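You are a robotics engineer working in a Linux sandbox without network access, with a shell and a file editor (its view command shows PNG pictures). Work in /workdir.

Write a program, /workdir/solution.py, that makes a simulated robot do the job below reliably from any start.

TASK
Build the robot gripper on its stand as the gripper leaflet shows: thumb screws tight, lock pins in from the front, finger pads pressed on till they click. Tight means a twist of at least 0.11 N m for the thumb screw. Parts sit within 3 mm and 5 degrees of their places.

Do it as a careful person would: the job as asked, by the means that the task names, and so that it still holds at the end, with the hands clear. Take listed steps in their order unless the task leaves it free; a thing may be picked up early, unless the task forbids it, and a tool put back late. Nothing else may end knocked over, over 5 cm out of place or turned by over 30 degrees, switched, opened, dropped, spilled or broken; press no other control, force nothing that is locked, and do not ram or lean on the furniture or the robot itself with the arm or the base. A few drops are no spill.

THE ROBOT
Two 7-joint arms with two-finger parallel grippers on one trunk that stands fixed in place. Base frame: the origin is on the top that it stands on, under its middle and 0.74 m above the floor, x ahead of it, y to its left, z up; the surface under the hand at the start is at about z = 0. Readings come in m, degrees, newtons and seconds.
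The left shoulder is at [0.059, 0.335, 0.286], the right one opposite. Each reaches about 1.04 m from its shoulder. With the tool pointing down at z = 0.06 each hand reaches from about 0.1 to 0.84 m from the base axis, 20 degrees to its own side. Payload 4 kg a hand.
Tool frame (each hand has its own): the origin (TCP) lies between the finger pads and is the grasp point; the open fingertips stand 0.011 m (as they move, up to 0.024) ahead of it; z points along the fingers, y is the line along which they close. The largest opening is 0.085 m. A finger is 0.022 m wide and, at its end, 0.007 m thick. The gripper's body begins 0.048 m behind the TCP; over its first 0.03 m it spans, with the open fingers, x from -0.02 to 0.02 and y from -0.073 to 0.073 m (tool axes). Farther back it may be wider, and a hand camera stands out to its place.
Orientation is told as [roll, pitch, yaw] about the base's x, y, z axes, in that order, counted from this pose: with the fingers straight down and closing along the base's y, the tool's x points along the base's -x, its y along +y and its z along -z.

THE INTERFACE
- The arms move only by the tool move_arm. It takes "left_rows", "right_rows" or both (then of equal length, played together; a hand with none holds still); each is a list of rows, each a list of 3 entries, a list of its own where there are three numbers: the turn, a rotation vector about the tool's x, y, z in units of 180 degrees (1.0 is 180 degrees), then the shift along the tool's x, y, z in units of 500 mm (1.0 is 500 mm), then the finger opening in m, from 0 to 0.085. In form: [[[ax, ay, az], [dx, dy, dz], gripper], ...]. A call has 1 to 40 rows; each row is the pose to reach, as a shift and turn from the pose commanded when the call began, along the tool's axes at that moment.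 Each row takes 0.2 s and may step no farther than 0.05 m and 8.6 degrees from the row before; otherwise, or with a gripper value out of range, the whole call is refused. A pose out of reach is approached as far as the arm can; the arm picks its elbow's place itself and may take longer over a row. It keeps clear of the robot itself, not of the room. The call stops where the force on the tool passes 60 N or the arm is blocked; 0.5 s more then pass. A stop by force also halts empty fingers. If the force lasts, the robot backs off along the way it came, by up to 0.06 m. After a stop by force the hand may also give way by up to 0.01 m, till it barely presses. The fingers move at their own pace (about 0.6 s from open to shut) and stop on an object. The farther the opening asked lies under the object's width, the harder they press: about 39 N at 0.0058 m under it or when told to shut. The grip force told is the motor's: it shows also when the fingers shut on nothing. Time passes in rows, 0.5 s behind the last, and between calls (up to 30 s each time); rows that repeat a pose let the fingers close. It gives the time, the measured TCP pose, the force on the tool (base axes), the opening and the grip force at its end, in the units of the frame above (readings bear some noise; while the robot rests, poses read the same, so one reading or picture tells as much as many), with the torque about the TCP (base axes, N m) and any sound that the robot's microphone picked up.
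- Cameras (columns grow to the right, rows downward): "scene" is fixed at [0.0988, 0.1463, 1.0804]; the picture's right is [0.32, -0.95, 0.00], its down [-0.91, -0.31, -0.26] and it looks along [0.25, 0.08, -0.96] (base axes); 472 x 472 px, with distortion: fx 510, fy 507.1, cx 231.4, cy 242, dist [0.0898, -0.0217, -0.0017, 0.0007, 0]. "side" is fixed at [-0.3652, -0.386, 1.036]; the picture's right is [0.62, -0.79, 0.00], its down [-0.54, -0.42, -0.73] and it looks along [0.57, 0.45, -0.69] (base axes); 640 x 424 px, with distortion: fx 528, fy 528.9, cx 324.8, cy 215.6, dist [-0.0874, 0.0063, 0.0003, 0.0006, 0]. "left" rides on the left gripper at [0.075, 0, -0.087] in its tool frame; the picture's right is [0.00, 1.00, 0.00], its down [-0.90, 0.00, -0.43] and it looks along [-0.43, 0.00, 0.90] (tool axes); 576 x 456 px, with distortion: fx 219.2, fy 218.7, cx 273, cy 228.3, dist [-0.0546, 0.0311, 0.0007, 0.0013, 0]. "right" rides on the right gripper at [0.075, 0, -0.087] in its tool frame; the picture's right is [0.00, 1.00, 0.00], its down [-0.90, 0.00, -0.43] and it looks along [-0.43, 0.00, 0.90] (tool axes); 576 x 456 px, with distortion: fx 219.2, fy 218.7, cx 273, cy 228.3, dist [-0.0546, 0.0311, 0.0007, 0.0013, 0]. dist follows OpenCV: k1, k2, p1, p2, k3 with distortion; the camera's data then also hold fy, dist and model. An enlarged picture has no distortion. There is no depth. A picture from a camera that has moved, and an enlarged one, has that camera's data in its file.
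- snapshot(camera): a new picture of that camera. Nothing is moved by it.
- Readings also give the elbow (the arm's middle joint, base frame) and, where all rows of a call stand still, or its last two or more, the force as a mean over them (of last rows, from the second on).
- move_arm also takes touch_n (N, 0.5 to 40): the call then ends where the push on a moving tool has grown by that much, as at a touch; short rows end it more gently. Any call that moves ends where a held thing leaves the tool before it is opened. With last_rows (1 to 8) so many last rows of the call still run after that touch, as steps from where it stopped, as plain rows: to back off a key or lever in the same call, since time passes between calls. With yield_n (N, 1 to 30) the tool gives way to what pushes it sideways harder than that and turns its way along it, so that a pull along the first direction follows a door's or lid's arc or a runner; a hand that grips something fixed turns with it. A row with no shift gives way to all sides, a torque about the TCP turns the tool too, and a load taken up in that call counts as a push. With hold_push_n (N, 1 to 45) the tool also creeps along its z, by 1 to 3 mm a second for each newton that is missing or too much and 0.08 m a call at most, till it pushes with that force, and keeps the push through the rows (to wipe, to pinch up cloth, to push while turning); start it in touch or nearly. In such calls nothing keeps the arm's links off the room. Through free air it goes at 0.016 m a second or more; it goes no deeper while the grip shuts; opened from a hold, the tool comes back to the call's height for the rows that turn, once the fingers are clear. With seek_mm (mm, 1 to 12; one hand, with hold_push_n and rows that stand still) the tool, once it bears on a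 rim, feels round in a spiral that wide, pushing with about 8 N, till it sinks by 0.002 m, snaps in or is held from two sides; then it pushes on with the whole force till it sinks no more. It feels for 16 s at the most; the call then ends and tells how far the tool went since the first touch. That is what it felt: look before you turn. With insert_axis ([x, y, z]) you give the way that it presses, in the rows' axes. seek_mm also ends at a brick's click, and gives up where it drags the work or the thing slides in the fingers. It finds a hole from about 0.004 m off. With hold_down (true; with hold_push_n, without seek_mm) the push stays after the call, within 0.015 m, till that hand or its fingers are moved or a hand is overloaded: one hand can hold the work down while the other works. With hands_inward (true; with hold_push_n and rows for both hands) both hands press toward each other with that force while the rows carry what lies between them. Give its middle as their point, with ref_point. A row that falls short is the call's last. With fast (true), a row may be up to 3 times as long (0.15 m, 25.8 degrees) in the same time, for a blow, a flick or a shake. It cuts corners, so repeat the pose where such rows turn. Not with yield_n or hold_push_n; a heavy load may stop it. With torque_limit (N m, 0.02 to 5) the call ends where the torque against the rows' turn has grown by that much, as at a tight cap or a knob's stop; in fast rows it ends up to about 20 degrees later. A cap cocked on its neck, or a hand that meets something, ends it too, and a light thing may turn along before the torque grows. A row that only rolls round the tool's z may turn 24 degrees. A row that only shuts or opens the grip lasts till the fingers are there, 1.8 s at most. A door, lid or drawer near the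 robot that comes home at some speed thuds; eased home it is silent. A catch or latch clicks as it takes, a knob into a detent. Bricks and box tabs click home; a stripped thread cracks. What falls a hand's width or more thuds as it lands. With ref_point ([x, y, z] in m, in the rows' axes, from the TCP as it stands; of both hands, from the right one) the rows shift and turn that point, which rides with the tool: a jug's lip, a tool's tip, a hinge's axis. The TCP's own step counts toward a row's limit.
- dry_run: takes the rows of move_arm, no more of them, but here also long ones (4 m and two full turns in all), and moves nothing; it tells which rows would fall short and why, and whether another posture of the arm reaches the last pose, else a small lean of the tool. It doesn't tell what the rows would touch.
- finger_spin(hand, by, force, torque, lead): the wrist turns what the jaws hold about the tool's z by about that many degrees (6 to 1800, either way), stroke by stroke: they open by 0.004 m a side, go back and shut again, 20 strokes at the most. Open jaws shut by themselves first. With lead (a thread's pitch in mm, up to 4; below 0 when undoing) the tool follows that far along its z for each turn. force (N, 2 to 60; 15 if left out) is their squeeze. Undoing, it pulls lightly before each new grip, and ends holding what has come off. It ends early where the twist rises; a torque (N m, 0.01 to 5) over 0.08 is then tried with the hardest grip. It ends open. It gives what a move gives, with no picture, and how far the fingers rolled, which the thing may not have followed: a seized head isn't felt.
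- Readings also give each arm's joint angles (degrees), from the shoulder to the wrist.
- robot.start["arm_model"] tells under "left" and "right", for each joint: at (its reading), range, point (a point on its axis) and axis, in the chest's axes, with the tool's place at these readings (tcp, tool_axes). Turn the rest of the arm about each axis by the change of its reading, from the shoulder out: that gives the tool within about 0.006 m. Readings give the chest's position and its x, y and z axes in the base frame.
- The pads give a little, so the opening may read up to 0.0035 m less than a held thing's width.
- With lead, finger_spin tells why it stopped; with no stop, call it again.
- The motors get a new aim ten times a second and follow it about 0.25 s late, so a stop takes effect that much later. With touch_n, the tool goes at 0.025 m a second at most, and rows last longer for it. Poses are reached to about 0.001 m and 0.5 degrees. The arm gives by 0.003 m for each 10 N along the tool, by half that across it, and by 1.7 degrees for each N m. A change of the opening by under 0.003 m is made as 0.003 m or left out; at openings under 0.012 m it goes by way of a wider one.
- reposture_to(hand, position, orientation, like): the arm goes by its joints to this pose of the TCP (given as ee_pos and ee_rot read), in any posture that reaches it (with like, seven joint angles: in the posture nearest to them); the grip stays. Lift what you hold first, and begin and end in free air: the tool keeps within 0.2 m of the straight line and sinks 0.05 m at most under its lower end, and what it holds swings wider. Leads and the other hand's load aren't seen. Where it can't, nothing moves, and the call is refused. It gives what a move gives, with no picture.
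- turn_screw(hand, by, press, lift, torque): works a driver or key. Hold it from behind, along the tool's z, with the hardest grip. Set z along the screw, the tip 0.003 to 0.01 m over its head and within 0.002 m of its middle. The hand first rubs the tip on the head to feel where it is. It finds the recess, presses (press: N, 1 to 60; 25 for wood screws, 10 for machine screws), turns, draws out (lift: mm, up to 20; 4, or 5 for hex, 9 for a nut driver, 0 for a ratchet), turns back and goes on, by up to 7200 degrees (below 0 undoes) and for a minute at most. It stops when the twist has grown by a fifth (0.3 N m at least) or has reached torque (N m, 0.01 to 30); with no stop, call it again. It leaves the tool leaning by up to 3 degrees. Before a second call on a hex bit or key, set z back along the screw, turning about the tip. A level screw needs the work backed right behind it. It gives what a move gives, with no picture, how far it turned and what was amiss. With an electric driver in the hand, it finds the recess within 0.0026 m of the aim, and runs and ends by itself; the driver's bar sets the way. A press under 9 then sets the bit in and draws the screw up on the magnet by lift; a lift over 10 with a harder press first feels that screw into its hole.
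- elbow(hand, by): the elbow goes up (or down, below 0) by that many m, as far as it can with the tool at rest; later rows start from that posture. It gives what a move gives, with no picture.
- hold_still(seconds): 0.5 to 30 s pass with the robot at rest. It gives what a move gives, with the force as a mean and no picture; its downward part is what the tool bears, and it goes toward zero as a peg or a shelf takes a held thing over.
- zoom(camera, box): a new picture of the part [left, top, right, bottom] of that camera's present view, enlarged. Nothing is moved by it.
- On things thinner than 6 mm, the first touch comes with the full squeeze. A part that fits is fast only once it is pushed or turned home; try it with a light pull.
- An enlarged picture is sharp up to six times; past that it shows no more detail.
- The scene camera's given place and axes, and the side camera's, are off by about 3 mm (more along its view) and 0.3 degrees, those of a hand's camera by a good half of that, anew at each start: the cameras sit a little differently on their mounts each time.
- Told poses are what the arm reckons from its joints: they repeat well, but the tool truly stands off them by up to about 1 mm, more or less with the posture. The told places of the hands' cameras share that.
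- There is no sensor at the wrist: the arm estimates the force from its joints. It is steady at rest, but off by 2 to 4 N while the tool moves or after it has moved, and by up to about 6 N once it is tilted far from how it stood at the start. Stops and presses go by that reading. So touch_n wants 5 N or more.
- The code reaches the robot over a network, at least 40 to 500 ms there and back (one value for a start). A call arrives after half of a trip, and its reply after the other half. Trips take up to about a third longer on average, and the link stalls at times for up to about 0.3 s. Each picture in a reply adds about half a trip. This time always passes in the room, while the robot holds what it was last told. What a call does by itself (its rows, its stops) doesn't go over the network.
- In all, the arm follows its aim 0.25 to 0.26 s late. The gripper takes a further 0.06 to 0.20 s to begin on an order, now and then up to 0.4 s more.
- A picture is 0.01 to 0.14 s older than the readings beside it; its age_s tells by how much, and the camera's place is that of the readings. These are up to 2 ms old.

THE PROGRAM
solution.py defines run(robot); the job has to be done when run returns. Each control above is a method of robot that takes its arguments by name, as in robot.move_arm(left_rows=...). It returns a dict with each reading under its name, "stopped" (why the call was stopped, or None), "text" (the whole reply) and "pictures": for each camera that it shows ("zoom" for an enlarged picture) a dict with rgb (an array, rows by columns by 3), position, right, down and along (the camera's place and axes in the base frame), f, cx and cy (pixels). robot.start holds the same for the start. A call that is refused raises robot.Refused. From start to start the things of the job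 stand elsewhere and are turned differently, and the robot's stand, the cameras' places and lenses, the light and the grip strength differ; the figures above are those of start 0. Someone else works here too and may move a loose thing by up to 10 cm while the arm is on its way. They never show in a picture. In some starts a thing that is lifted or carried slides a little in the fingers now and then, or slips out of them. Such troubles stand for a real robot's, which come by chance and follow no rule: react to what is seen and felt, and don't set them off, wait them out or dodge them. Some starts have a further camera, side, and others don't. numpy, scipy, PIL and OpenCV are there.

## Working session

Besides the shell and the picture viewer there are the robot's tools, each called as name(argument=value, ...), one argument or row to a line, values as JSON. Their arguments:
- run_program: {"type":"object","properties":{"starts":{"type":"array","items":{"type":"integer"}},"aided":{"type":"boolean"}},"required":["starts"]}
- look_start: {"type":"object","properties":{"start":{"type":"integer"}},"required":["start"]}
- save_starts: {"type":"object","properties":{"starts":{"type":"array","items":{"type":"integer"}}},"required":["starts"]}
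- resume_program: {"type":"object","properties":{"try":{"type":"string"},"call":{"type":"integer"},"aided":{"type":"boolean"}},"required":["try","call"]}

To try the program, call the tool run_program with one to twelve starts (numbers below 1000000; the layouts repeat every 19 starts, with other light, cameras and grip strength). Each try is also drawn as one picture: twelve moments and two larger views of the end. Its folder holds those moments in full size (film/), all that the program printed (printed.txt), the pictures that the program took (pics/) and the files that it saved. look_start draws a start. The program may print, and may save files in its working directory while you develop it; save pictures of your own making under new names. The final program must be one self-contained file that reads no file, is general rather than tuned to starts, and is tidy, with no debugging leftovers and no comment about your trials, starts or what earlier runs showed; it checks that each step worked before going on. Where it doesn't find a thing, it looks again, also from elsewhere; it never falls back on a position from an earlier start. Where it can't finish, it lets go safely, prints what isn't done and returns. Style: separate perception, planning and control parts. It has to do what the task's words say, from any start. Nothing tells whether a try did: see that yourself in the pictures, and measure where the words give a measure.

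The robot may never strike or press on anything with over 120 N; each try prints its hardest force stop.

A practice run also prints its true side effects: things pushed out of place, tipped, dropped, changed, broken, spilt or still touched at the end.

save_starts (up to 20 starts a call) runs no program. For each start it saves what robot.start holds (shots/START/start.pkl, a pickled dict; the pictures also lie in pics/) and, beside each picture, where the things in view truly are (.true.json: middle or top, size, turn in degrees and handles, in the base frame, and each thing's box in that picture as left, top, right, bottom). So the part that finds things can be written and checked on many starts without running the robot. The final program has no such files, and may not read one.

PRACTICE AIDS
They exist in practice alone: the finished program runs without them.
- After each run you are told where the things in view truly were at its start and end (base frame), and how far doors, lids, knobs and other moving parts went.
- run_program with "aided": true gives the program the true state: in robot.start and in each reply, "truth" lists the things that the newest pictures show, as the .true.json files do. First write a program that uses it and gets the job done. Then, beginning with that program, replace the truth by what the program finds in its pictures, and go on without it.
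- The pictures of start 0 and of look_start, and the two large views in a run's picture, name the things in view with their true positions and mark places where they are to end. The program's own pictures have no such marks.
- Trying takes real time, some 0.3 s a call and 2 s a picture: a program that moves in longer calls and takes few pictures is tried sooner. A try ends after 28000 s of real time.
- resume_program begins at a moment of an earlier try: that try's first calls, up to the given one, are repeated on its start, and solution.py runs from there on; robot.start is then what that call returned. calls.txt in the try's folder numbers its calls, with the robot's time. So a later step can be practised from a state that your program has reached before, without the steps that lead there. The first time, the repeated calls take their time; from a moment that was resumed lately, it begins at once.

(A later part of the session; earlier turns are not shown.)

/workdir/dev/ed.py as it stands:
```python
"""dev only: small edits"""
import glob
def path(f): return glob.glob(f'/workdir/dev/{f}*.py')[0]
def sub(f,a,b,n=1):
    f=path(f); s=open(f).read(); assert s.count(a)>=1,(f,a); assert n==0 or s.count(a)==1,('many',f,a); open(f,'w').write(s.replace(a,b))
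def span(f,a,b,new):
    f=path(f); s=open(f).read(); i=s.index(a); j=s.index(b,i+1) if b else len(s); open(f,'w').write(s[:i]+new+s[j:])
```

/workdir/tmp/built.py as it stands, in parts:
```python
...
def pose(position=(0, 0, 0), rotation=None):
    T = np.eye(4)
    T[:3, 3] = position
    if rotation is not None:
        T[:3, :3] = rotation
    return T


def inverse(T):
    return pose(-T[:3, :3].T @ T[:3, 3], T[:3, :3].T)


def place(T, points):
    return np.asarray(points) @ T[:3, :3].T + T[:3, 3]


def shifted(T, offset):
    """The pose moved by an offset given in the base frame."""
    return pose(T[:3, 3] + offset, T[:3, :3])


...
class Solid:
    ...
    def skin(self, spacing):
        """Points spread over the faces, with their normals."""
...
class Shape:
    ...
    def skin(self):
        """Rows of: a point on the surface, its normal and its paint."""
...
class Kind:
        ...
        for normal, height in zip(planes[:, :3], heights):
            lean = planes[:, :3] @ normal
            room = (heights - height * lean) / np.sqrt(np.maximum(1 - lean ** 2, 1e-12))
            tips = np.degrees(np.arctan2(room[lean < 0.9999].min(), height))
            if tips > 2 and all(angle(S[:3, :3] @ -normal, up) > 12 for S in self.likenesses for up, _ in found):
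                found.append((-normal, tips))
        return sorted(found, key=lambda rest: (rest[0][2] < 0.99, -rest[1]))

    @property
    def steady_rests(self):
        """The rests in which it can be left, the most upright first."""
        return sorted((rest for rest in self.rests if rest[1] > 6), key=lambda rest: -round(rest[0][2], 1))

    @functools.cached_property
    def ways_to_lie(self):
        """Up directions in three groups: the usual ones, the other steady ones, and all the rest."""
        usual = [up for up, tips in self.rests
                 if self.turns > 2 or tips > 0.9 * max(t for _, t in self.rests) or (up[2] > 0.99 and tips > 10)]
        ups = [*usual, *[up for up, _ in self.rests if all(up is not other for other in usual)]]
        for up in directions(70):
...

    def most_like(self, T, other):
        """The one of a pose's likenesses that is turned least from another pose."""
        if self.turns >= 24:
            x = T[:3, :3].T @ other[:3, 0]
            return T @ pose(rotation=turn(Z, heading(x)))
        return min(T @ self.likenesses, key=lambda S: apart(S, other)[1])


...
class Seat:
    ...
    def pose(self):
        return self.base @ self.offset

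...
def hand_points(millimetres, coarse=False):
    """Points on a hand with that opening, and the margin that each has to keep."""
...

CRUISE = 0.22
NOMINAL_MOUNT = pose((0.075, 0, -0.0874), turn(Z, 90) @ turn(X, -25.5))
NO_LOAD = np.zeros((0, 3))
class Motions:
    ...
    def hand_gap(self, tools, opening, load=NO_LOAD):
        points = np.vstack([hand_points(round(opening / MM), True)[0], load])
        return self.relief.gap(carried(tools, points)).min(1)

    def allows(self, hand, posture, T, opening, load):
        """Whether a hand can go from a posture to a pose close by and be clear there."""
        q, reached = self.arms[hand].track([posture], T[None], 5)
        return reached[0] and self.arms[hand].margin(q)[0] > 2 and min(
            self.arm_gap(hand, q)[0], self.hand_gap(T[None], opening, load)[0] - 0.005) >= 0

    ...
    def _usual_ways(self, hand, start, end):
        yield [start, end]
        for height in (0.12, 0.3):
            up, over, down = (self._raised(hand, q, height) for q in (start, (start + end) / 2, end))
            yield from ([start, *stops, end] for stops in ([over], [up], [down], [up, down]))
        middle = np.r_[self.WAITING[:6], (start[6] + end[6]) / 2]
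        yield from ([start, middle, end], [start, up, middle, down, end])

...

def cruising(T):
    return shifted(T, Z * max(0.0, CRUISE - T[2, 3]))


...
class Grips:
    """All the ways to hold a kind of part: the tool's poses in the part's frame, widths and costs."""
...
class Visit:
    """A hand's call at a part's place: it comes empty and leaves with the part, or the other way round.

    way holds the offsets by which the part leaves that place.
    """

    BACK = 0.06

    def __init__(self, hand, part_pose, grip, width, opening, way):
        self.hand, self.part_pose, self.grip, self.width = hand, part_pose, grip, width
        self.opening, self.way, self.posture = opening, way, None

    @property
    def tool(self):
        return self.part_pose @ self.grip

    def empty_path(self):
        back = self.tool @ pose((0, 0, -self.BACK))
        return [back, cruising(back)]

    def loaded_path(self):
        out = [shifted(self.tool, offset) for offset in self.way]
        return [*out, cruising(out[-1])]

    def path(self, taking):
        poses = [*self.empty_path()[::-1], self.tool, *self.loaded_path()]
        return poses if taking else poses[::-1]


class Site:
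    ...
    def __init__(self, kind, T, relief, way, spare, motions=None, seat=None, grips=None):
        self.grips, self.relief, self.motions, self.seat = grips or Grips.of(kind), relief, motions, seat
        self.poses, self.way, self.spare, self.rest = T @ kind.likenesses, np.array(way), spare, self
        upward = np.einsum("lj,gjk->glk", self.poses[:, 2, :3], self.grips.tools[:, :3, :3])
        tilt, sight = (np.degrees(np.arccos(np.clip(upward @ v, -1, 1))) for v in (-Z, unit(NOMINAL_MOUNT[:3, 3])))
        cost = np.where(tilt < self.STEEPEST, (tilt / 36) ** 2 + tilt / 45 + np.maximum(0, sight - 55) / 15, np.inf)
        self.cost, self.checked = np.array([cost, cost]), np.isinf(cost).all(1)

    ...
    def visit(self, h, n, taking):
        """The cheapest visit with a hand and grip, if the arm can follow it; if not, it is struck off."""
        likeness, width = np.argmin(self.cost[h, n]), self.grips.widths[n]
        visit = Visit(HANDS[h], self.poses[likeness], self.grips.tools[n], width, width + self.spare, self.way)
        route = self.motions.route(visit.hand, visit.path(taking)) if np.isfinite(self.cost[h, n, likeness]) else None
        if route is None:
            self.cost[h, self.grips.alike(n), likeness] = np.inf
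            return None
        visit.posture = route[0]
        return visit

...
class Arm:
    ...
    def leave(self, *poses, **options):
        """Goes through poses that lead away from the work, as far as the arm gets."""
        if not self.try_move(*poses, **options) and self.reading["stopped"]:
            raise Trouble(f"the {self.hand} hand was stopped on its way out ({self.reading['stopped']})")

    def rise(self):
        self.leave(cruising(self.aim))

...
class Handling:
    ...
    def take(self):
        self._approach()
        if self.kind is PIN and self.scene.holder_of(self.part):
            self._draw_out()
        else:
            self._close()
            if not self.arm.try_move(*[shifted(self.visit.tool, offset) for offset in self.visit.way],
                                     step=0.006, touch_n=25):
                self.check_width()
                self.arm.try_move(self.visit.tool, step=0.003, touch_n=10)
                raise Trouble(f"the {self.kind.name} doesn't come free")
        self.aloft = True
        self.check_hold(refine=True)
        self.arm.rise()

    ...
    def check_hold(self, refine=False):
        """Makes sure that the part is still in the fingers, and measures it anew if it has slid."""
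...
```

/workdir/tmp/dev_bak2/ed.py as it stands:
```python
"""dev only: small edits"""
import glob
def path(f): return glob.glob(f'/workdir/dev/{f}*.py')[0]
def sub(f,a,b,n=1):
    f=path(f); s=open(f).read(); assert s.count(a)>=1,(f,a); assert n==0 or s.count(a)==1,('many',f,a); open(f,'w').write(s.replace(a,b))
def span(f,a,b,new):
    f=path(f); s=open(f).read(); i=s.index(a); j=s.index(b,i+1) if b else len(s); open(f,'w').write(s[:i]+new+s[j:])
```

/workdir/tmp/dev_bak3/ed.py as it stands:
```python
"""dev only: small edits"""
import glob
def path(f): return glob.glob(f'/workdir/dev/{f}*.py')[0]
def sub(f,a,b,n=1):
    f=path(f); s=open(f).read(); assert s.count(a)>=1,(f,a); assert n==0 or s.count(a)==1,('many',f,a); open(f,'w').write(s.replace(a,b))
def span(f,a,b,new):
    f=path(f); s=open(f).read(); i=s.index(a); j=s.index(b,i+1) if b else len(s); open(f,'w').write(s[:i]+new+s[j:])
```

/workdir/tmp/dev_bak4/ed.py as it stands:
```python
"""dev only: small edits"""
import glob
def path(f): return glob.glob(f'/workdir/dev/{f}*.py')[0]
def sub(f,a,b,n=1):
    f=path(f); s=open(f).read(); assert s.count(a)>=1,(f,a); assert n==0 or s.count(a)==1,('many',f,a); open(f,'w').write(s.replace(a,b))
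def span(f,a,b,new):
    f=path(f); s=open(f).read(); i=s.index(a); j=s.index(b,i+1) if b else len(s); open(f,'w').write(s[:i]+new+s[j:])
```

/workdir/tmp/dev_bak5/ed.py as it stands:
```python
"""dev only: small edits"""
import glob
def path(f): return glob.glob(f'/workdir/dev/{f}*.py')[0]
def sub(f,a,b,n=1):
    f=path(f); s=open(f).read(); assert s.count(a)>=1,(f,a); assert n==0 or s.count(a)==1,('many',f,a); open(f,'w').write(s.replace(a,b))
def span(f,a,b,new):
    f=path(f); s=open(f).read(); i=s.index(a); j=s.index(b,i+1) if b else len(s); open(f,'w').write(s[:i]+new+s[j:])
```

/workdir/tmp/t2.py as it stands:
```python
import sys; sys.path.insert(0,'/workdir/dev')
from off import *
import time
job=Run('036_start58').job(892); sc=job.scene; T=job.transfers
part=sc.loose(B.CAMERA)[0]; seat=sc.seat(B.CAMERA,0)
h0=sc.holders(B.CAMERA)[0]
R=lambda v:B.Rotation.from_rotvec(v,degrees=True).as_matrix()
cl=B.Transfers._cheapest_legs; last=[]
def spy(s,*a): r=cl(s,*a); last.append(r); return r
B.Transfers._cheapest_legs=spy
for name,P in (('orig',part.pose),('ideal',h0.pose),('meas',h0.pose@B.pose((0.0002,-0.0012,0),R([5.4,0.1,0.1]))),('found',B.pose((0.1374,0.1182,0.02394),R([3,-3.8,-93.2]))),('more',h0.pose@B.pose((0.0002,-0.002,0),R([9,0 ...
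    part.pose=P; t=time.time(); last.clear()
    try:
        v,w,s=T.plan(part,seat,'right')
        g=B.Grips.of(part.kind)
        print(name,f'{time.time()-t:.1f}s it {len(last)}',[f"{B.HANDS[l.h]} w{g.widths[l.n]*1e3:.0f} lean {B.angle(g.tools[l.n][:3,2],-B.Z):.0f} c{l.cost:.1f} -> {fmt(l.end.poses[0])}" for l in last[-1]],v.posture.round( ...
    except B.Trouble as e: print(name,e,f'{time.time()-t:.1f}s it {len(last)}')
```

```bash
cd /workdir; cp -r dev tmp/dev_bak6; cat > tmp/e6.py <<'E'
import sys; sys.path.insert(0,'/workdir/dev')
from ed import *
sub('m32','CRUISE = 0.22\n','CRUISE, OVER_LOOSE_PARTS = 0.22, 0.09\n')
sub('m32','''def cruising(T):
    return shifted(T, Z * max(0.0, CRUISE - T[2, 3]))''','''def cruising(T, height=CRUISE):
    return shifted(T, Z * max(0.0, height - T[2, 3]))''')
sub('m32','for height in (0.12, 0.3):','for height in (0.05, 0.12, 0.3):')
sub('m32','''    def allows(self''','''    def carrying_height(self, T, opening, load):
        """The least height at which a hand that rises from a pose has its load well clear of everything."""
        lowest = place(T, np.vstack([hand_points(round(opening / MM), True)[0], load]))[:, 2].min()
        heights = np.arange(T[2, 3] + max(0.0, OVER_LOOSE_PARTS - lowest), CRUISE, 0.02)
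        return next((z for z in heights if self.hand_gap(cruising(T, z)[None], opening, load)[0] >= 0.03), CRUISE)

    def allows(self''')
sub('m33','''    way holds the offsets by which the part leaves that place.
''','''    way holds the offsets by which the part leaves that place, height is how high the loaded hand goes from there.
''')
sub('m33','self.opening, self.way, self.posture = opening, way, None','self.opening, self.way, self.height, self.posture = opening, way, CRUISE, None')
sub('m33','return [*out, cruising(out[-1])]','return [*out, cruising(out[-1], self.height)]')
sub('m33','''        self.grips, self.relief, self.motions, self.seat = grips or Grips.of(kind), relief, motions, seat
''','''        self.kind, self.grips = kind, grips or Grips.of(kind)
        self.relief, self.motions, self.seat = relief, motions, seat
''')
sub('m33','''        route = self.motions.route(visit.hand, visit.path(taking)) if''','''        if not self.seat:
            visit.height = self.motions.carrying_height(visit.loaded_path()[-2], width,
                                                        self.kind.load(inverse(visit.grip)))
        route = self.motions.route(visit.hand, visit.path(taking)) if''')
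sub('m12','''    def most_like(self''','''    def load(self, T):
        """A few points on its surface, for a pose."""
        return place(T, self.shape.skin[::10, :3])

    def most_like(self''')
sub('m42','''    @property
    def load(self):
        return place(self.held, self.kind.shape.skin[::10, :3])
''','''    @property
    def load(self):
        return self.kind.load(self.held)
''')
sub('m42','''        self.check_hold(refine=True)
        self.arm.rise()''','''        self.check_hold(refine=True)
        self.arm.rise(self.visit.height)''')
sub('m40','''    def rise(self):
        self.leave(cruising(self.aim))''','''    def rise(self, height=CRUISE):
        self.leave(cruising(self.aim, height))''')
E
python tmp/e6.py; python tmp/t2.py; grep -n "CRUISE" dev/m*.py; ALL=1 W=170 dev/lg 037_start77 "==== lock pin" "==== finger pad" | grep -n -A3 -B3 "can't be" | head -40;  W=170 dev/lg 037_start63 "==== lock pin 0" "==== finger pad" | head -60
```

```text
orig 8.0s it 48 ['right w44 lean 75 c2.4 -> <0.00 3.30 9.95 | 90.0 0.0 0.0>', 'right w44 lean 30 c9.1 -> <148.16 117.77 24.00 | -0.0 0.0 86.6>', 'left w44 lean 4 c4.2 -> <269.34 360.10 60.21 | -0.0 0.0 -89.9>'] [ 73.  54.  -0.  38. -13.  78.  52.]
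ideal 4.3s it 38 ['left w44 lean 7 c4.8 -> <269.34 360.10 60.21 | -0.0 0.0 -89.9>'] [ 63.  -3.   0. 127.  -7.  59. -55.]
meas 4.4s it 44 ['left w44 lean 11 c6.3 -> <269.34 360.10 60.21 | -0.0 0.0 -89.9>'] [ -18.   22. -102.  126.   18.   61.  -91.]
found 5.0s it 44 ['left w44 lean 11 c6.3 -> <269.34 360.10 60.21 | -0.0 0.0 -89.9>'] [ -20.   22. -101.  126.   17.   61.  -88.]
more 5.4s it 53 ['right w44 lean 4 c0.3 -> <148.16 117.77 24.00 | -0.0 0.0 86.6>', 'left w44 lean 4 c4.2 -> <269.34 360.10 60.21 | -0.0 0.0 -89.9>'] [ 85.  24.   0.  93.   6.  63. -90.]
dev/m32_motion.py:3:CRUISE, OVER_LOOSE_PARTS = 0.22, 0.09
dev/m32_motion.py:49:        heights = np.arange(T[2, 3] + max(0.0, OVER_LOOSE_PARTS - lowest), CRUISE, 0.02)
dev/m32_motion.py:50:        return next((z for z in heights if self.hand_gap(cruising(T, z)[None], opening, load)[0] >= 0.03), CRUISE)
dev/m32_motion.py:178:def cruising(T, height=CRUISE):
dev/m33_grasp.py:64:        self.opening, self.way, self.height, self.posture = opening, way, CRUISE, None
dev/m40_arm.py:81:    def rise(self, height=CRUISE):
dev/m41_hands.py:43:            if arm.pose[2, 3] < CRUISE - 0.01:
97-  . pin n=2 e=0.75 p=1.00 s=1.00 by <-1.47 -0.11 -0.01 | -1.0 -0.0 0.0>
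98-  . pin n=2 e=0.73 p=1.00 s=1.00 by <-0.01 -0.08 0.17 | 0.0 -0.1 0.0>
99-  . pin n=1 e=0.73 p=1.00 s=1.00 by <-0.03 0.21 0.15 | -0.5 -0.0 0.0>
100:!! Looking again: the lock pin can't be gripped as it seems to lie.
101-#498 repo l   > 436.9 161.7 263.1 | 15.6 -5.0 31.8 F 2.0 0.8 0.1 w23.7 q=[34, 25, 3, 85, 10, 82, 114] 
102-#499 move l n1 d0.0 g85  > 436.8 161.8 262.9 | 15.6 -5.0 31.8 F 1.9 0.8 0.3 w85.1  
103-#501 repo l   > 398.3 328.9 791.1 | -63.2 -21.3 79.7 F -0.6 0.5 -0.1 w85.1 q=[2, -20, 0, 60, 2, 75, 113] 
==== lock pin 0 (state_441) cpu 145
== plan lock pin left w=12.8 tilt 1>15 to=seat grip <0.00 -21.51 18.00 | -69.3 69.3 69.3> 1.1s
  * like 0.3849
#466 move l n6 d8.5 g0 touch=6 > 299.3 0.3 106.1 | 14.3 -0.7 179.1 F -1.3 -0.7 -1.7 w12.7  STOP row 6 touch
  * touch 0.02785 <-0.18 0.39 27.85 | 0.4 0.5 -0.2>
  * like 0.5587
#470 move l n6 d8.5 g0 touch=6 > 299.3 0.3 103.7 | 14.4 -0.7 -179.9 F -1.0 -0.6 -2.1 w12.7  STOP row 6 touch
  * touch 0.02804 <0.15 0.98 28.04 | 0.2 -0.3 -0.1>
#474 move l n6 d8.5 g0 touch=6 > 299.2 2.8 107.4 | 14.8 -0.3 179.9 F -1.0 0.0 -1.1 w12.7  STOP row 5 touch
  * touch 0.02805 <0.60 -0.50 28.05 | -0.1 -0.0 0.3>
  * like 0.4192
#478 move l n6 d8.5 g0 touch=6 > 299.5 -1.3 107.8 | 14.5 0.0 -179.7 F -1.8 -1.4 -1.3 w12.7  STOP row 4 touch
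  * touch 0.02793 <-0.46 -0.80 27.93 | -0.5 -0.2 0.0>
  * like 0.7902
#482 move l n6 d8.5 g0 touch=6 > 300.2 0.6 107.6 | 14.4 -1.0 179.5 F -1.9 -0.4 -1.6 w12.7  STOP row 6 touch
  * touch 0.02769 <0.10 0.48 27.69 | 0.6 0.3 -0.1>
  * like 0.1655
  * like 0.7701
#486 move l n6 d8.5 g0 touch=6 > 300.9 1.5 105.0 | 14.3 -0.5 -180.0 F 0.0 0.3 -1.5 w12.7  STOP row 6 touch
  * touch 0.02718 <-0.27 0.39 27.18 | 0.1 -0.1 -0.2>
  * like 0.1683
#490 move l n6 d8.5 g0 touch=6 > 302.0 -0.8 105.1 | 14.9 0.0 180.0 F -1.3 0.3 -0.6 w12.7  STOP row 6 touch
  * touch 0.02647 <0.08 -0.12 26.47 | -0.3 0.1 0.4>
  * like 0.3932
  * end 0.02942 <-0.98 0.39 29.42 | -0.9 -0.3 0.2>
#503 move l n6 d8.5 g0 touch=6 > 303.4 -1.0 105.1 | 15.4 -0.3 179.2 F -1.2 -0.6 -1.0 w12.7  STOP row 6 touch
  * touch 0.02699 <-0.65 0.63 26.99 | 0.4 0.3 0.0>
  * like 0.09519
  * like 0.5261
  . held <-6.48 -0.02 1.15 | 0.1 24.3 -0.0> True
  * end 0.02697 <-0.12 -7.48 26.97 | -24.5 -0.1 -0.4>
!! Trying again: the lock pin doesn't go in.
#515 move l n7 d8.0 g0 touch=5 > 224.3 -4.3 26.7 | 0.0 -0.1 90.3 F -0.3 0.3 0.7 w12.7  STOP row 7 touch
== plan lock pin left w=12.8 tilt 24>7 to=bench grip <0.00 -21.51 5.00 | -69.3 69.3 69.3> 1.2s
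  * like 0.7967
#541 move l n7 d8.0 g0 touch=5 > 69.8 -129.3 28.8 | -7.4 0.1 157.4 F 0.0 0.9 0.3 w12.7  STOP row 7 touch
== plan lock pin left w=12.8 tilt 7>15 to=seat grip <0.00 -21.51 18.00 | -69.3 -69.3 -69.3> 0.7s
  * like 0.7606
  * touch 0.02056 <0.08 0.33 20.56 | -0.1 -0.1 0.3>
  * like 0.7882
  * touch -0.0008188 <-0.10 0.17 -0.82 | -0.0 -0.2 0.2>
  * press 0.001323 4.401 0
  * press 0.001424 7.023 0
  * press 0.001726 11.72 0
  * push -0.002294 <-0.07 0.69 -2.29 | 0.1 0.1 -0.0>
  * end -0.002294 <-0.07 0.69 -2.29 | 0.1 0.1 -0.0>
  * misfit <-0.55 -0.05 -0.09 | 0.6 -0.2 -0.0>
  * closed 0.0005578
==== lock pin 1 (state_587) cpu 158
== plan lock pin right w=12.8 tilt 15>0 to=seat grip <0.00 -18.01 18.00 | -69.3 -69.3 -69.3> 0.7s
  * touch 0.02112 <-0.21 0.25 21.12 | 0.1 -0.1 -0.1>
  * touch -0.0005796 <0.13 -0.06 -0.58 | 0.1 -0.1 -0.1>
  * press -9.156e-05 6.396 0
  * press 0.0001116 11.02 0
  * push -0.000678 <0.24 -0.06 -0.68 | 0.1 -0.1 -0.1>
  * end -0.000678 <0.24 -0.06 -0.68 | 0.1 -0.1 -0.1>
  * misfit <-0.55 -0.15 -0.58 | 0.5 -0.3 -0.0>
  * closed 0.0003701
```

```bash
cd /workdir; ls; wc -l dev/m*.py; cat dev/sol dev/final; cat solution.py; ls runs | tail -15
```

```text
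dev
mont.py
pics
runs
shots
show.py
solution.py
start0
tmp
    87 dev/m00_base.py
   193 dev/m10_solid.py
   150 dev/m11_parts.py
   122 dev/m12_kinds.py
   195 dev/m20_view.py
   227 dev/m21_search.py
   320 dev/m22_scene.py
   100 dev/m30_kin.py
    90 dev/m31_room.py
   183 dev/m32_motion.py
   331 dev/m33_grasp.py
   161 dev/m40_arm.py
   161 dev/m41_hands.py
   297 dev/m42_handle.py
   211 dev/m50_job.py
    77 dev/meas.py
  2905 total
#!/bin/bash
# usage: sol 'args for devrun.run'
printf "import sys; sys.path.insert(0,'/workdir/dev')\nimport devrun\ndef run(robot): devrun.run(robot,$1)\n" > /workdir/solution.py
#!/usr/bin/env python
import sys,re; sys.path.insert(0,'/workdir/dev')
import build
s=build.build().replace('def note(*words):\n    pass\n\n\n','')
s=re.sub(r'^ *note\(.*\n','',s,flags=re.M)
compile(s,'solution.py','exec'); assert not re.search(r'(?<!_)note\(',s)
open(sys.argv[1] if len(sys.argv)>1 else '/workdir/solution.py','w').write(s); print(len(s.split('\n')),'lines')
import sys; sys.path.insert(0,'/workdir/dev')
import devrun
def run(robot): devrun.run(robot,cached=False)
034_start68
035_start58
035_start60
035_start63
035_start65
035_start66
035_start69
036_start58
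036_start60
037_start63
037_start65
037_start66
037_start69
037_start77
037_start80
```

run_program(
  starts=[76,81],
)

```text
start 76: the program ran to its end; ended at 1980 s after 876 calls; force stops 0; side effects: none; picture: runs/038_start76/film.png
truly, at the start (base frame, m): jaw rack middle [0.533, 0.571, 0.018], turned 80.0 degrees; gripper finger middle [0.327, 0.562, 0.042], turned -77.0 degrees; lock pin middle [0.209, 0.519, 0.026], turned -77.0 degrees; jaw sensor middle [0.299, 0.375, 0.033], turned -77.0 degrees; jaw rack middle [0.29, 0.257, 0.019], turned 115.0 degrees; gripper finger middle [0.415, 0.092, 0.042], turned 45.0 degrees; lock pin middle [0.309, 0.07, 0.026], turned -91.0 degrees; jaw sensor middle [0.363, -0.092, 0.033], turned -91.0 degrees; jaw pinion middle [0.228, 0.676, 0.012], turned -72.0 degrees; gripper cover middle [0.428, -0.043, 0.019], turned -91.0 degrees; wrist camera middle [0.223, -0.012, 0.01], turned 179.0 degrees; finger pad middle [0.232, 0.372, 0.019], turned -77.0 degrees; thumb screw middle [0.288, 0.426, 0.027], turned 103.0 degrees; finger pad middle [0.302, -0.098, 0.019], turned 65.0 degrees; thumb screw middle [0.364, -0.04, 0.027], turned 89.0 degrees; left parts board middle [0.277, 0.454, 0.018], turned -77.0 degrees
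truly, at the end (base frame, m): jaw rack middle [0.365, 0.251, 0.076], turned 90.0 degrees; gripper finger middle [0.358, 0.23, 0.109], turned 90.0 degrees; lock pin middle [0.352, 0.225, 0.085], turned -90.0 degrees; jaw sensor middle [0.325, 0.322, 0.069], turned -90.0 degrees; jaw rack middle [0.351, 0.268, 0.076], turned -90.0 degrees; gripper finger middle [0.358, 0.289, 0.109], turned -90.0 degrees; lock pin middle [0.351, 0.295, 0.085], turned -90.0 degrees; jaw sensor middle [0.325, 0.198, 0.069], turned 89.0 degrees; jaw pinion middle [0.358, 0.26, 0.07], turned 180.0 degrees; gripper cover middle [0.358, 0.26, 0.073], turned -90.0 degrees; wrist camera middle [0.32, 0.26, 0.063], turned -90.0 degrees; finger pad middle [0.358, 0.279, 0.136], turned -90.0 degrees; thumb screw middle [0.358, 0.324, 0.081], turned 6.0 degrees; finger pad middle [0.358, 0.241, 0.136], turned 90.0 degrees; thumb screw middle [0.358, 0.196, 0.081], turned 67.0 degrees
The gripper is built.
calls 876 cpu 165

start 81: the program ran to its end; ended at 2138 s after 947 calls; force stops 0; side effects: none; picture: runs/038_start81/film.png
truly, at the start (base frame, m): jaw rack middle [0.076, 0.181, 0.018], turned -177.0 degrees; gripper finger middle [0.343, 0.363, 0.042], turned -84.0 degrees; lock pin middle [0.221, 0.336, 0.026], turned -84.0 degrees; jaw sensor middle [0.292, 0.181, 0.033], turned -84.0 degrees; jaw rack middle [0.098, 0.004, 0.018], turned 134.0 degrees; gripper finger middle [0.324, -0.145, 0.042], turned 174.0 degrees; lock pin middle [0.209, -0.211, 0.026], turned -60.0 degrees; jaw sensor middle [0.339, -0.321, 0.033], turned -60.0 degrees; jaw pinion middle [0.463, 0.356, 0.012], turned -150.0 degrees; gripper cover middle [0.369, -0.246,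 0.019], turned -60.0 degrees; wrist camera middle [0.375, 0.071, 0.01], turned -52.0 degrees; finger pad middle [0.215, 0.206, 0.019], turned -113.0 degrees; thumb screw middle [0.287, 0.232, 0.027], turned 96.0 degrees; finger pad middle [0.269, -0.311, 0.019], turned -134.0 degrees; thumb screw middle [0.303, -0.232, 0.018], turned 31.0 degrees; gripper leaflet middle [0.581, -0.052, 0.133], turned -98.0 degrees
truly, at the end (base frame, m): jaw rack middle [0.315, 0.002, 0.076], turned 90.0 degrees; gripper finger middle [0.308, -0.019, 0.109], turned 90.0 degrees; lock pin middle [0.302, -0.025, 0.085], turned -92.0 degrees; jaw sensor middle [0.275, 0.072, 0.069], turned 90.0 degrees; jaw rack middle [0.302, 0.018, 0.076], turned -90.0 degrees; gripper finger middle [0.309, 0.039, 0.109], turned -90.0 degrees; lock pin middle [0.302, 0.046, 0.085], turned -90.0 degrees; jaw sensor middle [0.275, -0.052, 0.069], turned 90.0 degrees; jaw pinion middle [0.308, 0.01, 0.07], turned 150.0 degrees; gripper cover middle [0.309, 0.01, 0.073], turned -90.0 degrees; wrist camera middle [0.27, 0.01, 0.063], turned -90.0 degrees; finger pad middle [0.309, 0.029, 0.136], turned 89.0 degrees; thumb screw middle [0.308, 0.074, 0.081], turned -12.0 degrees; finger pad middle [0.308, -0.009, 0.136], turned -90.0 degrees; thumb screw middle [0.308, -0.054, 0.081], turned 10.0 degrees
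Trying again: the left arm was stopped on its way (stopped (left hand): the held thing left the tool).
Looking again: the pinion has slipped out of the fingers.
Trying again: the right arm was stopped on its way (stopped (right hand): the held thing left the tool).
Looking again: the thumb screw has slipped out of the fingers.
Looking again: the thumb screw didn't stay where it was laid.
The gripper is built.
calls 947 cpu 228
```

```bash
cd /workdir; cat dev/m00_base.py dev/m12_kinds.py; grep '^!!' runs/038_start*/log.txt
```

```text
"""Builds the robot gripper on its stand, step by step as its leaflet shows.

The file has five parts: geometry and the shapes of the things, perception
(finding those shapes in pictures), planning (grasps, postures, paths), control
(the robot's calls) and the job itself. Poses are 4 x 4 matrices in the base
frame and lengths are in metres, unless a name or a comment says otherwise.
"""
import copy
import functools
import itertools

import cv2
import numpy as np
from scipy.spatial import ConvexHull
from scipy.spatial.transform import Rotation

cv2.setNumThreads(1)

# ============================================================================
# Geometry
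# ============================================================================

MM = 0.001
X, Y, Z = np.eye(3)
HANDS = ("left", "right")
TOOL_DOWN = np.diag([-1.0, 1.0, -1.0])


def note(*words):
    pass


def unit(v):
    v = np.asarray(v, float)
    return v / np.maximum(np.linalg.norm(v, axis=-1, keepdims=True), 1e-12)


def turn(axis, degrees):
    return Rotation.from_rotvec(unit(axis) * np.radians(degrees)).as_matrix()


def pose(position=(0, 0, 0), rotation=None):
    T = np.eye(4)
    T[:3, 3] = position
    if rotation is not None:
        T[:3, :3] = rotation
    return T


def inverse(T):
    return pose(-T[:3, :3].T @ T[:3, 3], T[:3, :3].T)


def place(T, points):
    return np.asarray(points) @ T[:3, :3].T + T[:3, 3]


def shifted(T, offset):
    """The pose moved by an offset given in the base frame."""
    return pose(T[:3, 3] + offset, T[:3, :3])


def rotvec(R):
    return Rotation.from_matrix(R).as_rotvec()


def angle(a, b):
    return np.degrees(np.arccos(np.clip(unit(a) @ unit(b), -1, 1)))


def apart(A, B):
    """Distance and angle (degrees) between two poses."""
    return (np.linalg.norm(A[:3, 3] - B[:3, 3]),
            np.degrees(np.linalg.norm(rotvec(A[:3, :3].T @ B[:3, :3]))))


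def between(A, B, share):
    spin = Rotation.from_rotvec(rotvec(A[:3, :3].T @ B[:3, :3]) * share).as_matrix()
    return pose(A[:3, 3] + (B[:3, 3] - A[:3, 3]) * share, A[:3, :3] @ spin)


def heading(v):
    return np.degrees(np.arctan2(v[1], v[0]))


def wrap(degrees):
    return (degrees + 180) % 360 - 180
from m11_parts import *
# ---8<---
class Kind:
    """A kind of part: its shape, where it may be gripped and where it belongs.

    Every part goes in along its own -z. turns: how many times it matches itself round z.
    pinches: (box in mm, closing axis, cost). seats: its places, seen from the housing.
    host: the kind that receives it. travel: how far it goes in (mm). push: the force for that.
    falls: the last bit of that way (mm), which it may go by its weight; snaps: the bit that takes the force.
    """

    def __init__(self, name, shape, turns, pinches, seats, host, travel, push, falls=0, snaps=0):
        self.name, self.shape, self.turns, self.pinches, self.seats = name, shape, turns, pinches, seats
        self.host, self.travel, self.push, self.falls, self.snaps = host, travel * MM, push, falls * MM, snaps * MM
        self.likenesses = np.array([pose(rotation=turn(Z, 360 * n / turns)) for n in range(turns)])

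    def rests(self):
        """The ways it can lie on a flat top: (its up direction, the angle at which it tips), upright first."""
        low, high = self.shape.corners.min(0), self.shape.corners.max(0)
        cloud = low + (high - low) * np.random.default_rng(0).random((20000, 3))
        weight = cloud[self.shape.filled(cloud)].mean(0) * ([0, 0, 1] if self.turns > 1 else 1)
        planes, found = Solid(self.shape.corners / MM, "steel").planes, []
        heights = -(planes[:, :3] @ weight + planes[:, 3])
        for normal, height in zip(planes[:, :3], heights):
            lean = planes[:, :3] @ normal
            room = (heights - height * lean) / np.sqrt(np.maximum(1 - lean ** 2, 1e-12))
            tips = np.degrees(np.arctan2(room[lean < 0.9999].min(), height))
            if tips > 2 and all(angle(S[:3, :3] @ -normal, up) > 12 for S in self.likenesses for up, _ in found):
                found.append((-normal, tips))
        return sorted(found, key=lambda rest: (rest[0][2] < 0.99, -rest[1]))

    @property
    def steady_rests(self):
        """The rests in which it can be left, the most upright first."""
        return sorted((rest for rest in self.rests if rest[1] > 6), key=lambda rest: -round(rest[0][2], 1))

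    def ways_to_lie(self):
        """Up directions in three groups: the usual ones, the other steady ones, and all the rest."""
        usual = [up for up, tips in self.rests
                 if self.turns > 2 or tips > 0.9 * max(t for _, t in self.rests) or (up[2] > 0.99 and tips > 10)]
        ups = [*usual, *[up for up, _ in self.rests if all(up is not other for other in usual)]]
        for up in directions(70):
            if all(angle(S[:3, :3] @ up, other) > 14 for S in self.likenesses for other in ups):
                ups.append(up)
        return usual, ups[len(usual):len(self.rests)], ups[len(self.rests):]

    def levelled(self, T, within=4):
        """The pose turned to lie exactly in one of the steady ways, if it nearly does."""
        ups = [T[:3, :3] @ S[:3, :3] @ up for up, _ in self.rests for S in self.likenesses]
        up, middle = max(ups, key=lambda v: v[2]), place(T, self.shape.middle)
        spin = Rotation.align_vectors([Z], [up])[0].as_matrix()
        return pose(middle + spin @ (T[:3, 3] - middle), spin @ T[:3, :3]) if angle(up, Z) < within else None

    def lying(self, up, yaw=0.0, at=(0, 0, 0)):
        """Its pose when it lies with that direction up, its middle over a point of the top."""
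        R = turn(Z, yaw) @ Rotation.align_vectors([Z], [up])[0].as_matrix()
        middle = R @ self.shape.middle
        return pose(np.array(at) - [middle[0], middle[1], (self.shape.corners @ R.T)[:, 2].min()], R)

    def load(self, T):
        """A few points on its surface, for a pose."""
        return place(T, self.shape.skin[::10, :3])

    def most_like(self, T, other):
        """The one of a pose's likenesses that is turned least from another pose."""
        if self.turns >= 24:
            x = T[:3, :3].T @ other[:3, 0]
            return T @ pose(rotation=turn(Z, heading(x)))
        return min(T @ self.likenesses, key=lambda S: apart(S, other)[1])


def seat(x, y, z, yaw=0):
    return pose(np.array([x, y, z]) * MM, turn(Z, yaw))


def seat_pair(x, y, z):
    """A seat on the left and its mirror image, turned by half a turn."""
    return [seat(-x, y, z), seat(x, y, z, 180)]


HOUSING, BOARD, CRADLE = housing_shape(), board_shape(), cradle_shape()
HOLDERS = Shape(BOARD.pieces[1:])
LEAFLET = leaflet_shape((0, 0), (134, 265), (193, 0))
LOWEST_PANELS = leaflet_shape((0, 0), (45.5, 90), (46.5, 90), (1, 0))
HOUSING_TOP, BOARD_TOP = 0.07, 0.008

PINION = Kind("pinion", pinion_shape(), 12,
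              [((14, 3, (11, 23.3)), 0, 0), ((27, 3, (0, 11)), 0, 2)],
              [seat(0, 0, -11.8)], None, 12.5, 8)
RACK = Kind("rack", rack_shape(), 1,
            [((11.9, 15, (11.5, 35)), 0, 0), ((11, 15.9, (11.5, 35)), 1, 0.5), ((17.8, (-8, 7.9), (0, 11.5)), 0, 3)],
            seat_pair(35, 0, -11.8), None, 12, 8)
COVER = Kind("cover", cover_shape(), 2,
             [(((x - 11, x + 11), 54, (0, 4.8)), 1, abs(x) / 40) for x in (0, -30, 30)],
             [seat(0, 0, 0)], None, 24, 8, 6)
SCREW = Kind("thumb screw", screw_shape(), 24,
             [((19.9, 3, (23, 34.5)), 0, 0), ((11, 3, (11.5, 21.5)), 0, 1.5)],
             seat_pair(64, 0, -6.2), COVER, 11, 5, 5)
FINGER = Kind("finger", finger_shape(), 1,
              [(((2, 21), 18.8, (36, 50)), 1, 0), (((11, 18.9), 13, (50.2, 67.5)), 0, 0.5),
               ((20, 25.8, (2, 23)), 1, 1)],
              seat_pair(35, 0, 6), RACK, 19, 10)
PIN = Kind("lock pin", pin_shape(), 24,
           [((12.8, 3, (1, 15)), 0, 0)],
           [seat(x, -12.4, 14.85) @ pose(rotation=turn(X, 90)) for x in (-35, 35)], FINGER, 27, 9, snaps=3)
PAD = Kind("finger pad", pad_shape(), 2,
           [((14.7, 18, (2, 20.5)), 0, 0), ((12, 20.9, (2, 20.5)), 1, 0.2)],
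           seat_pair(20.05, 0, 55.8), FINGER, 18, 32, snaps=3)
SENSOR = Kind("sensor", sensor_shape(), 2,
              [((12, 8, (20, 39)), 0, 0), ((10, 10, (20, 39)), 1, 0.3)],
              seat_pair(62, -32.9, -24), None, 15, 8)
CAMERA = Kind("wrist camera", camera_shape(), 1,
              [((43.7, 17, (2, 20)), 0, 0), ((40, 19.9, (2, 20)), 1, 0.5),
               ((17.9, (1.5, 8.5), (-15, -1)), 0, 1.5), *[((x, 17, (0, 22.2)), 2, 2) for x in ((-21, -10), (10, 21))]],
              [seat(0, -37.9, -9.8)], None, 16, 8)
STEPS = (PINION, RACK, COVER, SCREW, FINGER, PIN, PAD, SENSOR, CAMERA)
JAW_PARTS, PITCH_RADIUS, BACKLASH = (RACK, FINGER, PIN, PAD), 0.012, 0.001
HOLDER_SEATS = {PIN: seat(-79, -58, 25.8) @ pose(rotation=turn(X, 90.9)), SCREW: seat(30, 4, 9.5),
                SENSOR: seat(82, 4, 8), COVER: seat(30, 68, 16)}
CRADLE_SEATS, CRADLE_SAG = [seat(0, -65, 24), seat(0, -55, 24, 180)], pose(-MM * Y, turn(X, 5))
runs/038_start76/log.txt:!! The gripper is built.
runs/038_start81/log.txt:!! Trying again: the left arm was stopped on its way (stopped (left hand): the held thing left the tool; the commanded pose is now the measured one).
runs/038_start81/log.txt:!! Looking again: the pinion has slipped out of the fingers.
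runs/038_start81/log.txt:!! Trying again: the right arm was stopped on its way (stopped (right hand): the held thing left the tool; the commanded pose is now the measured one).
runs/038_start81/log.txt:!! Looking again: the thumb screw has slipped out of the fingers.
runs/038_start81/log.txt:!! Looking again: the thumb screw didn't stay where it was laid.
runs/038_start81/log.txt:!! The gripper is built.
```

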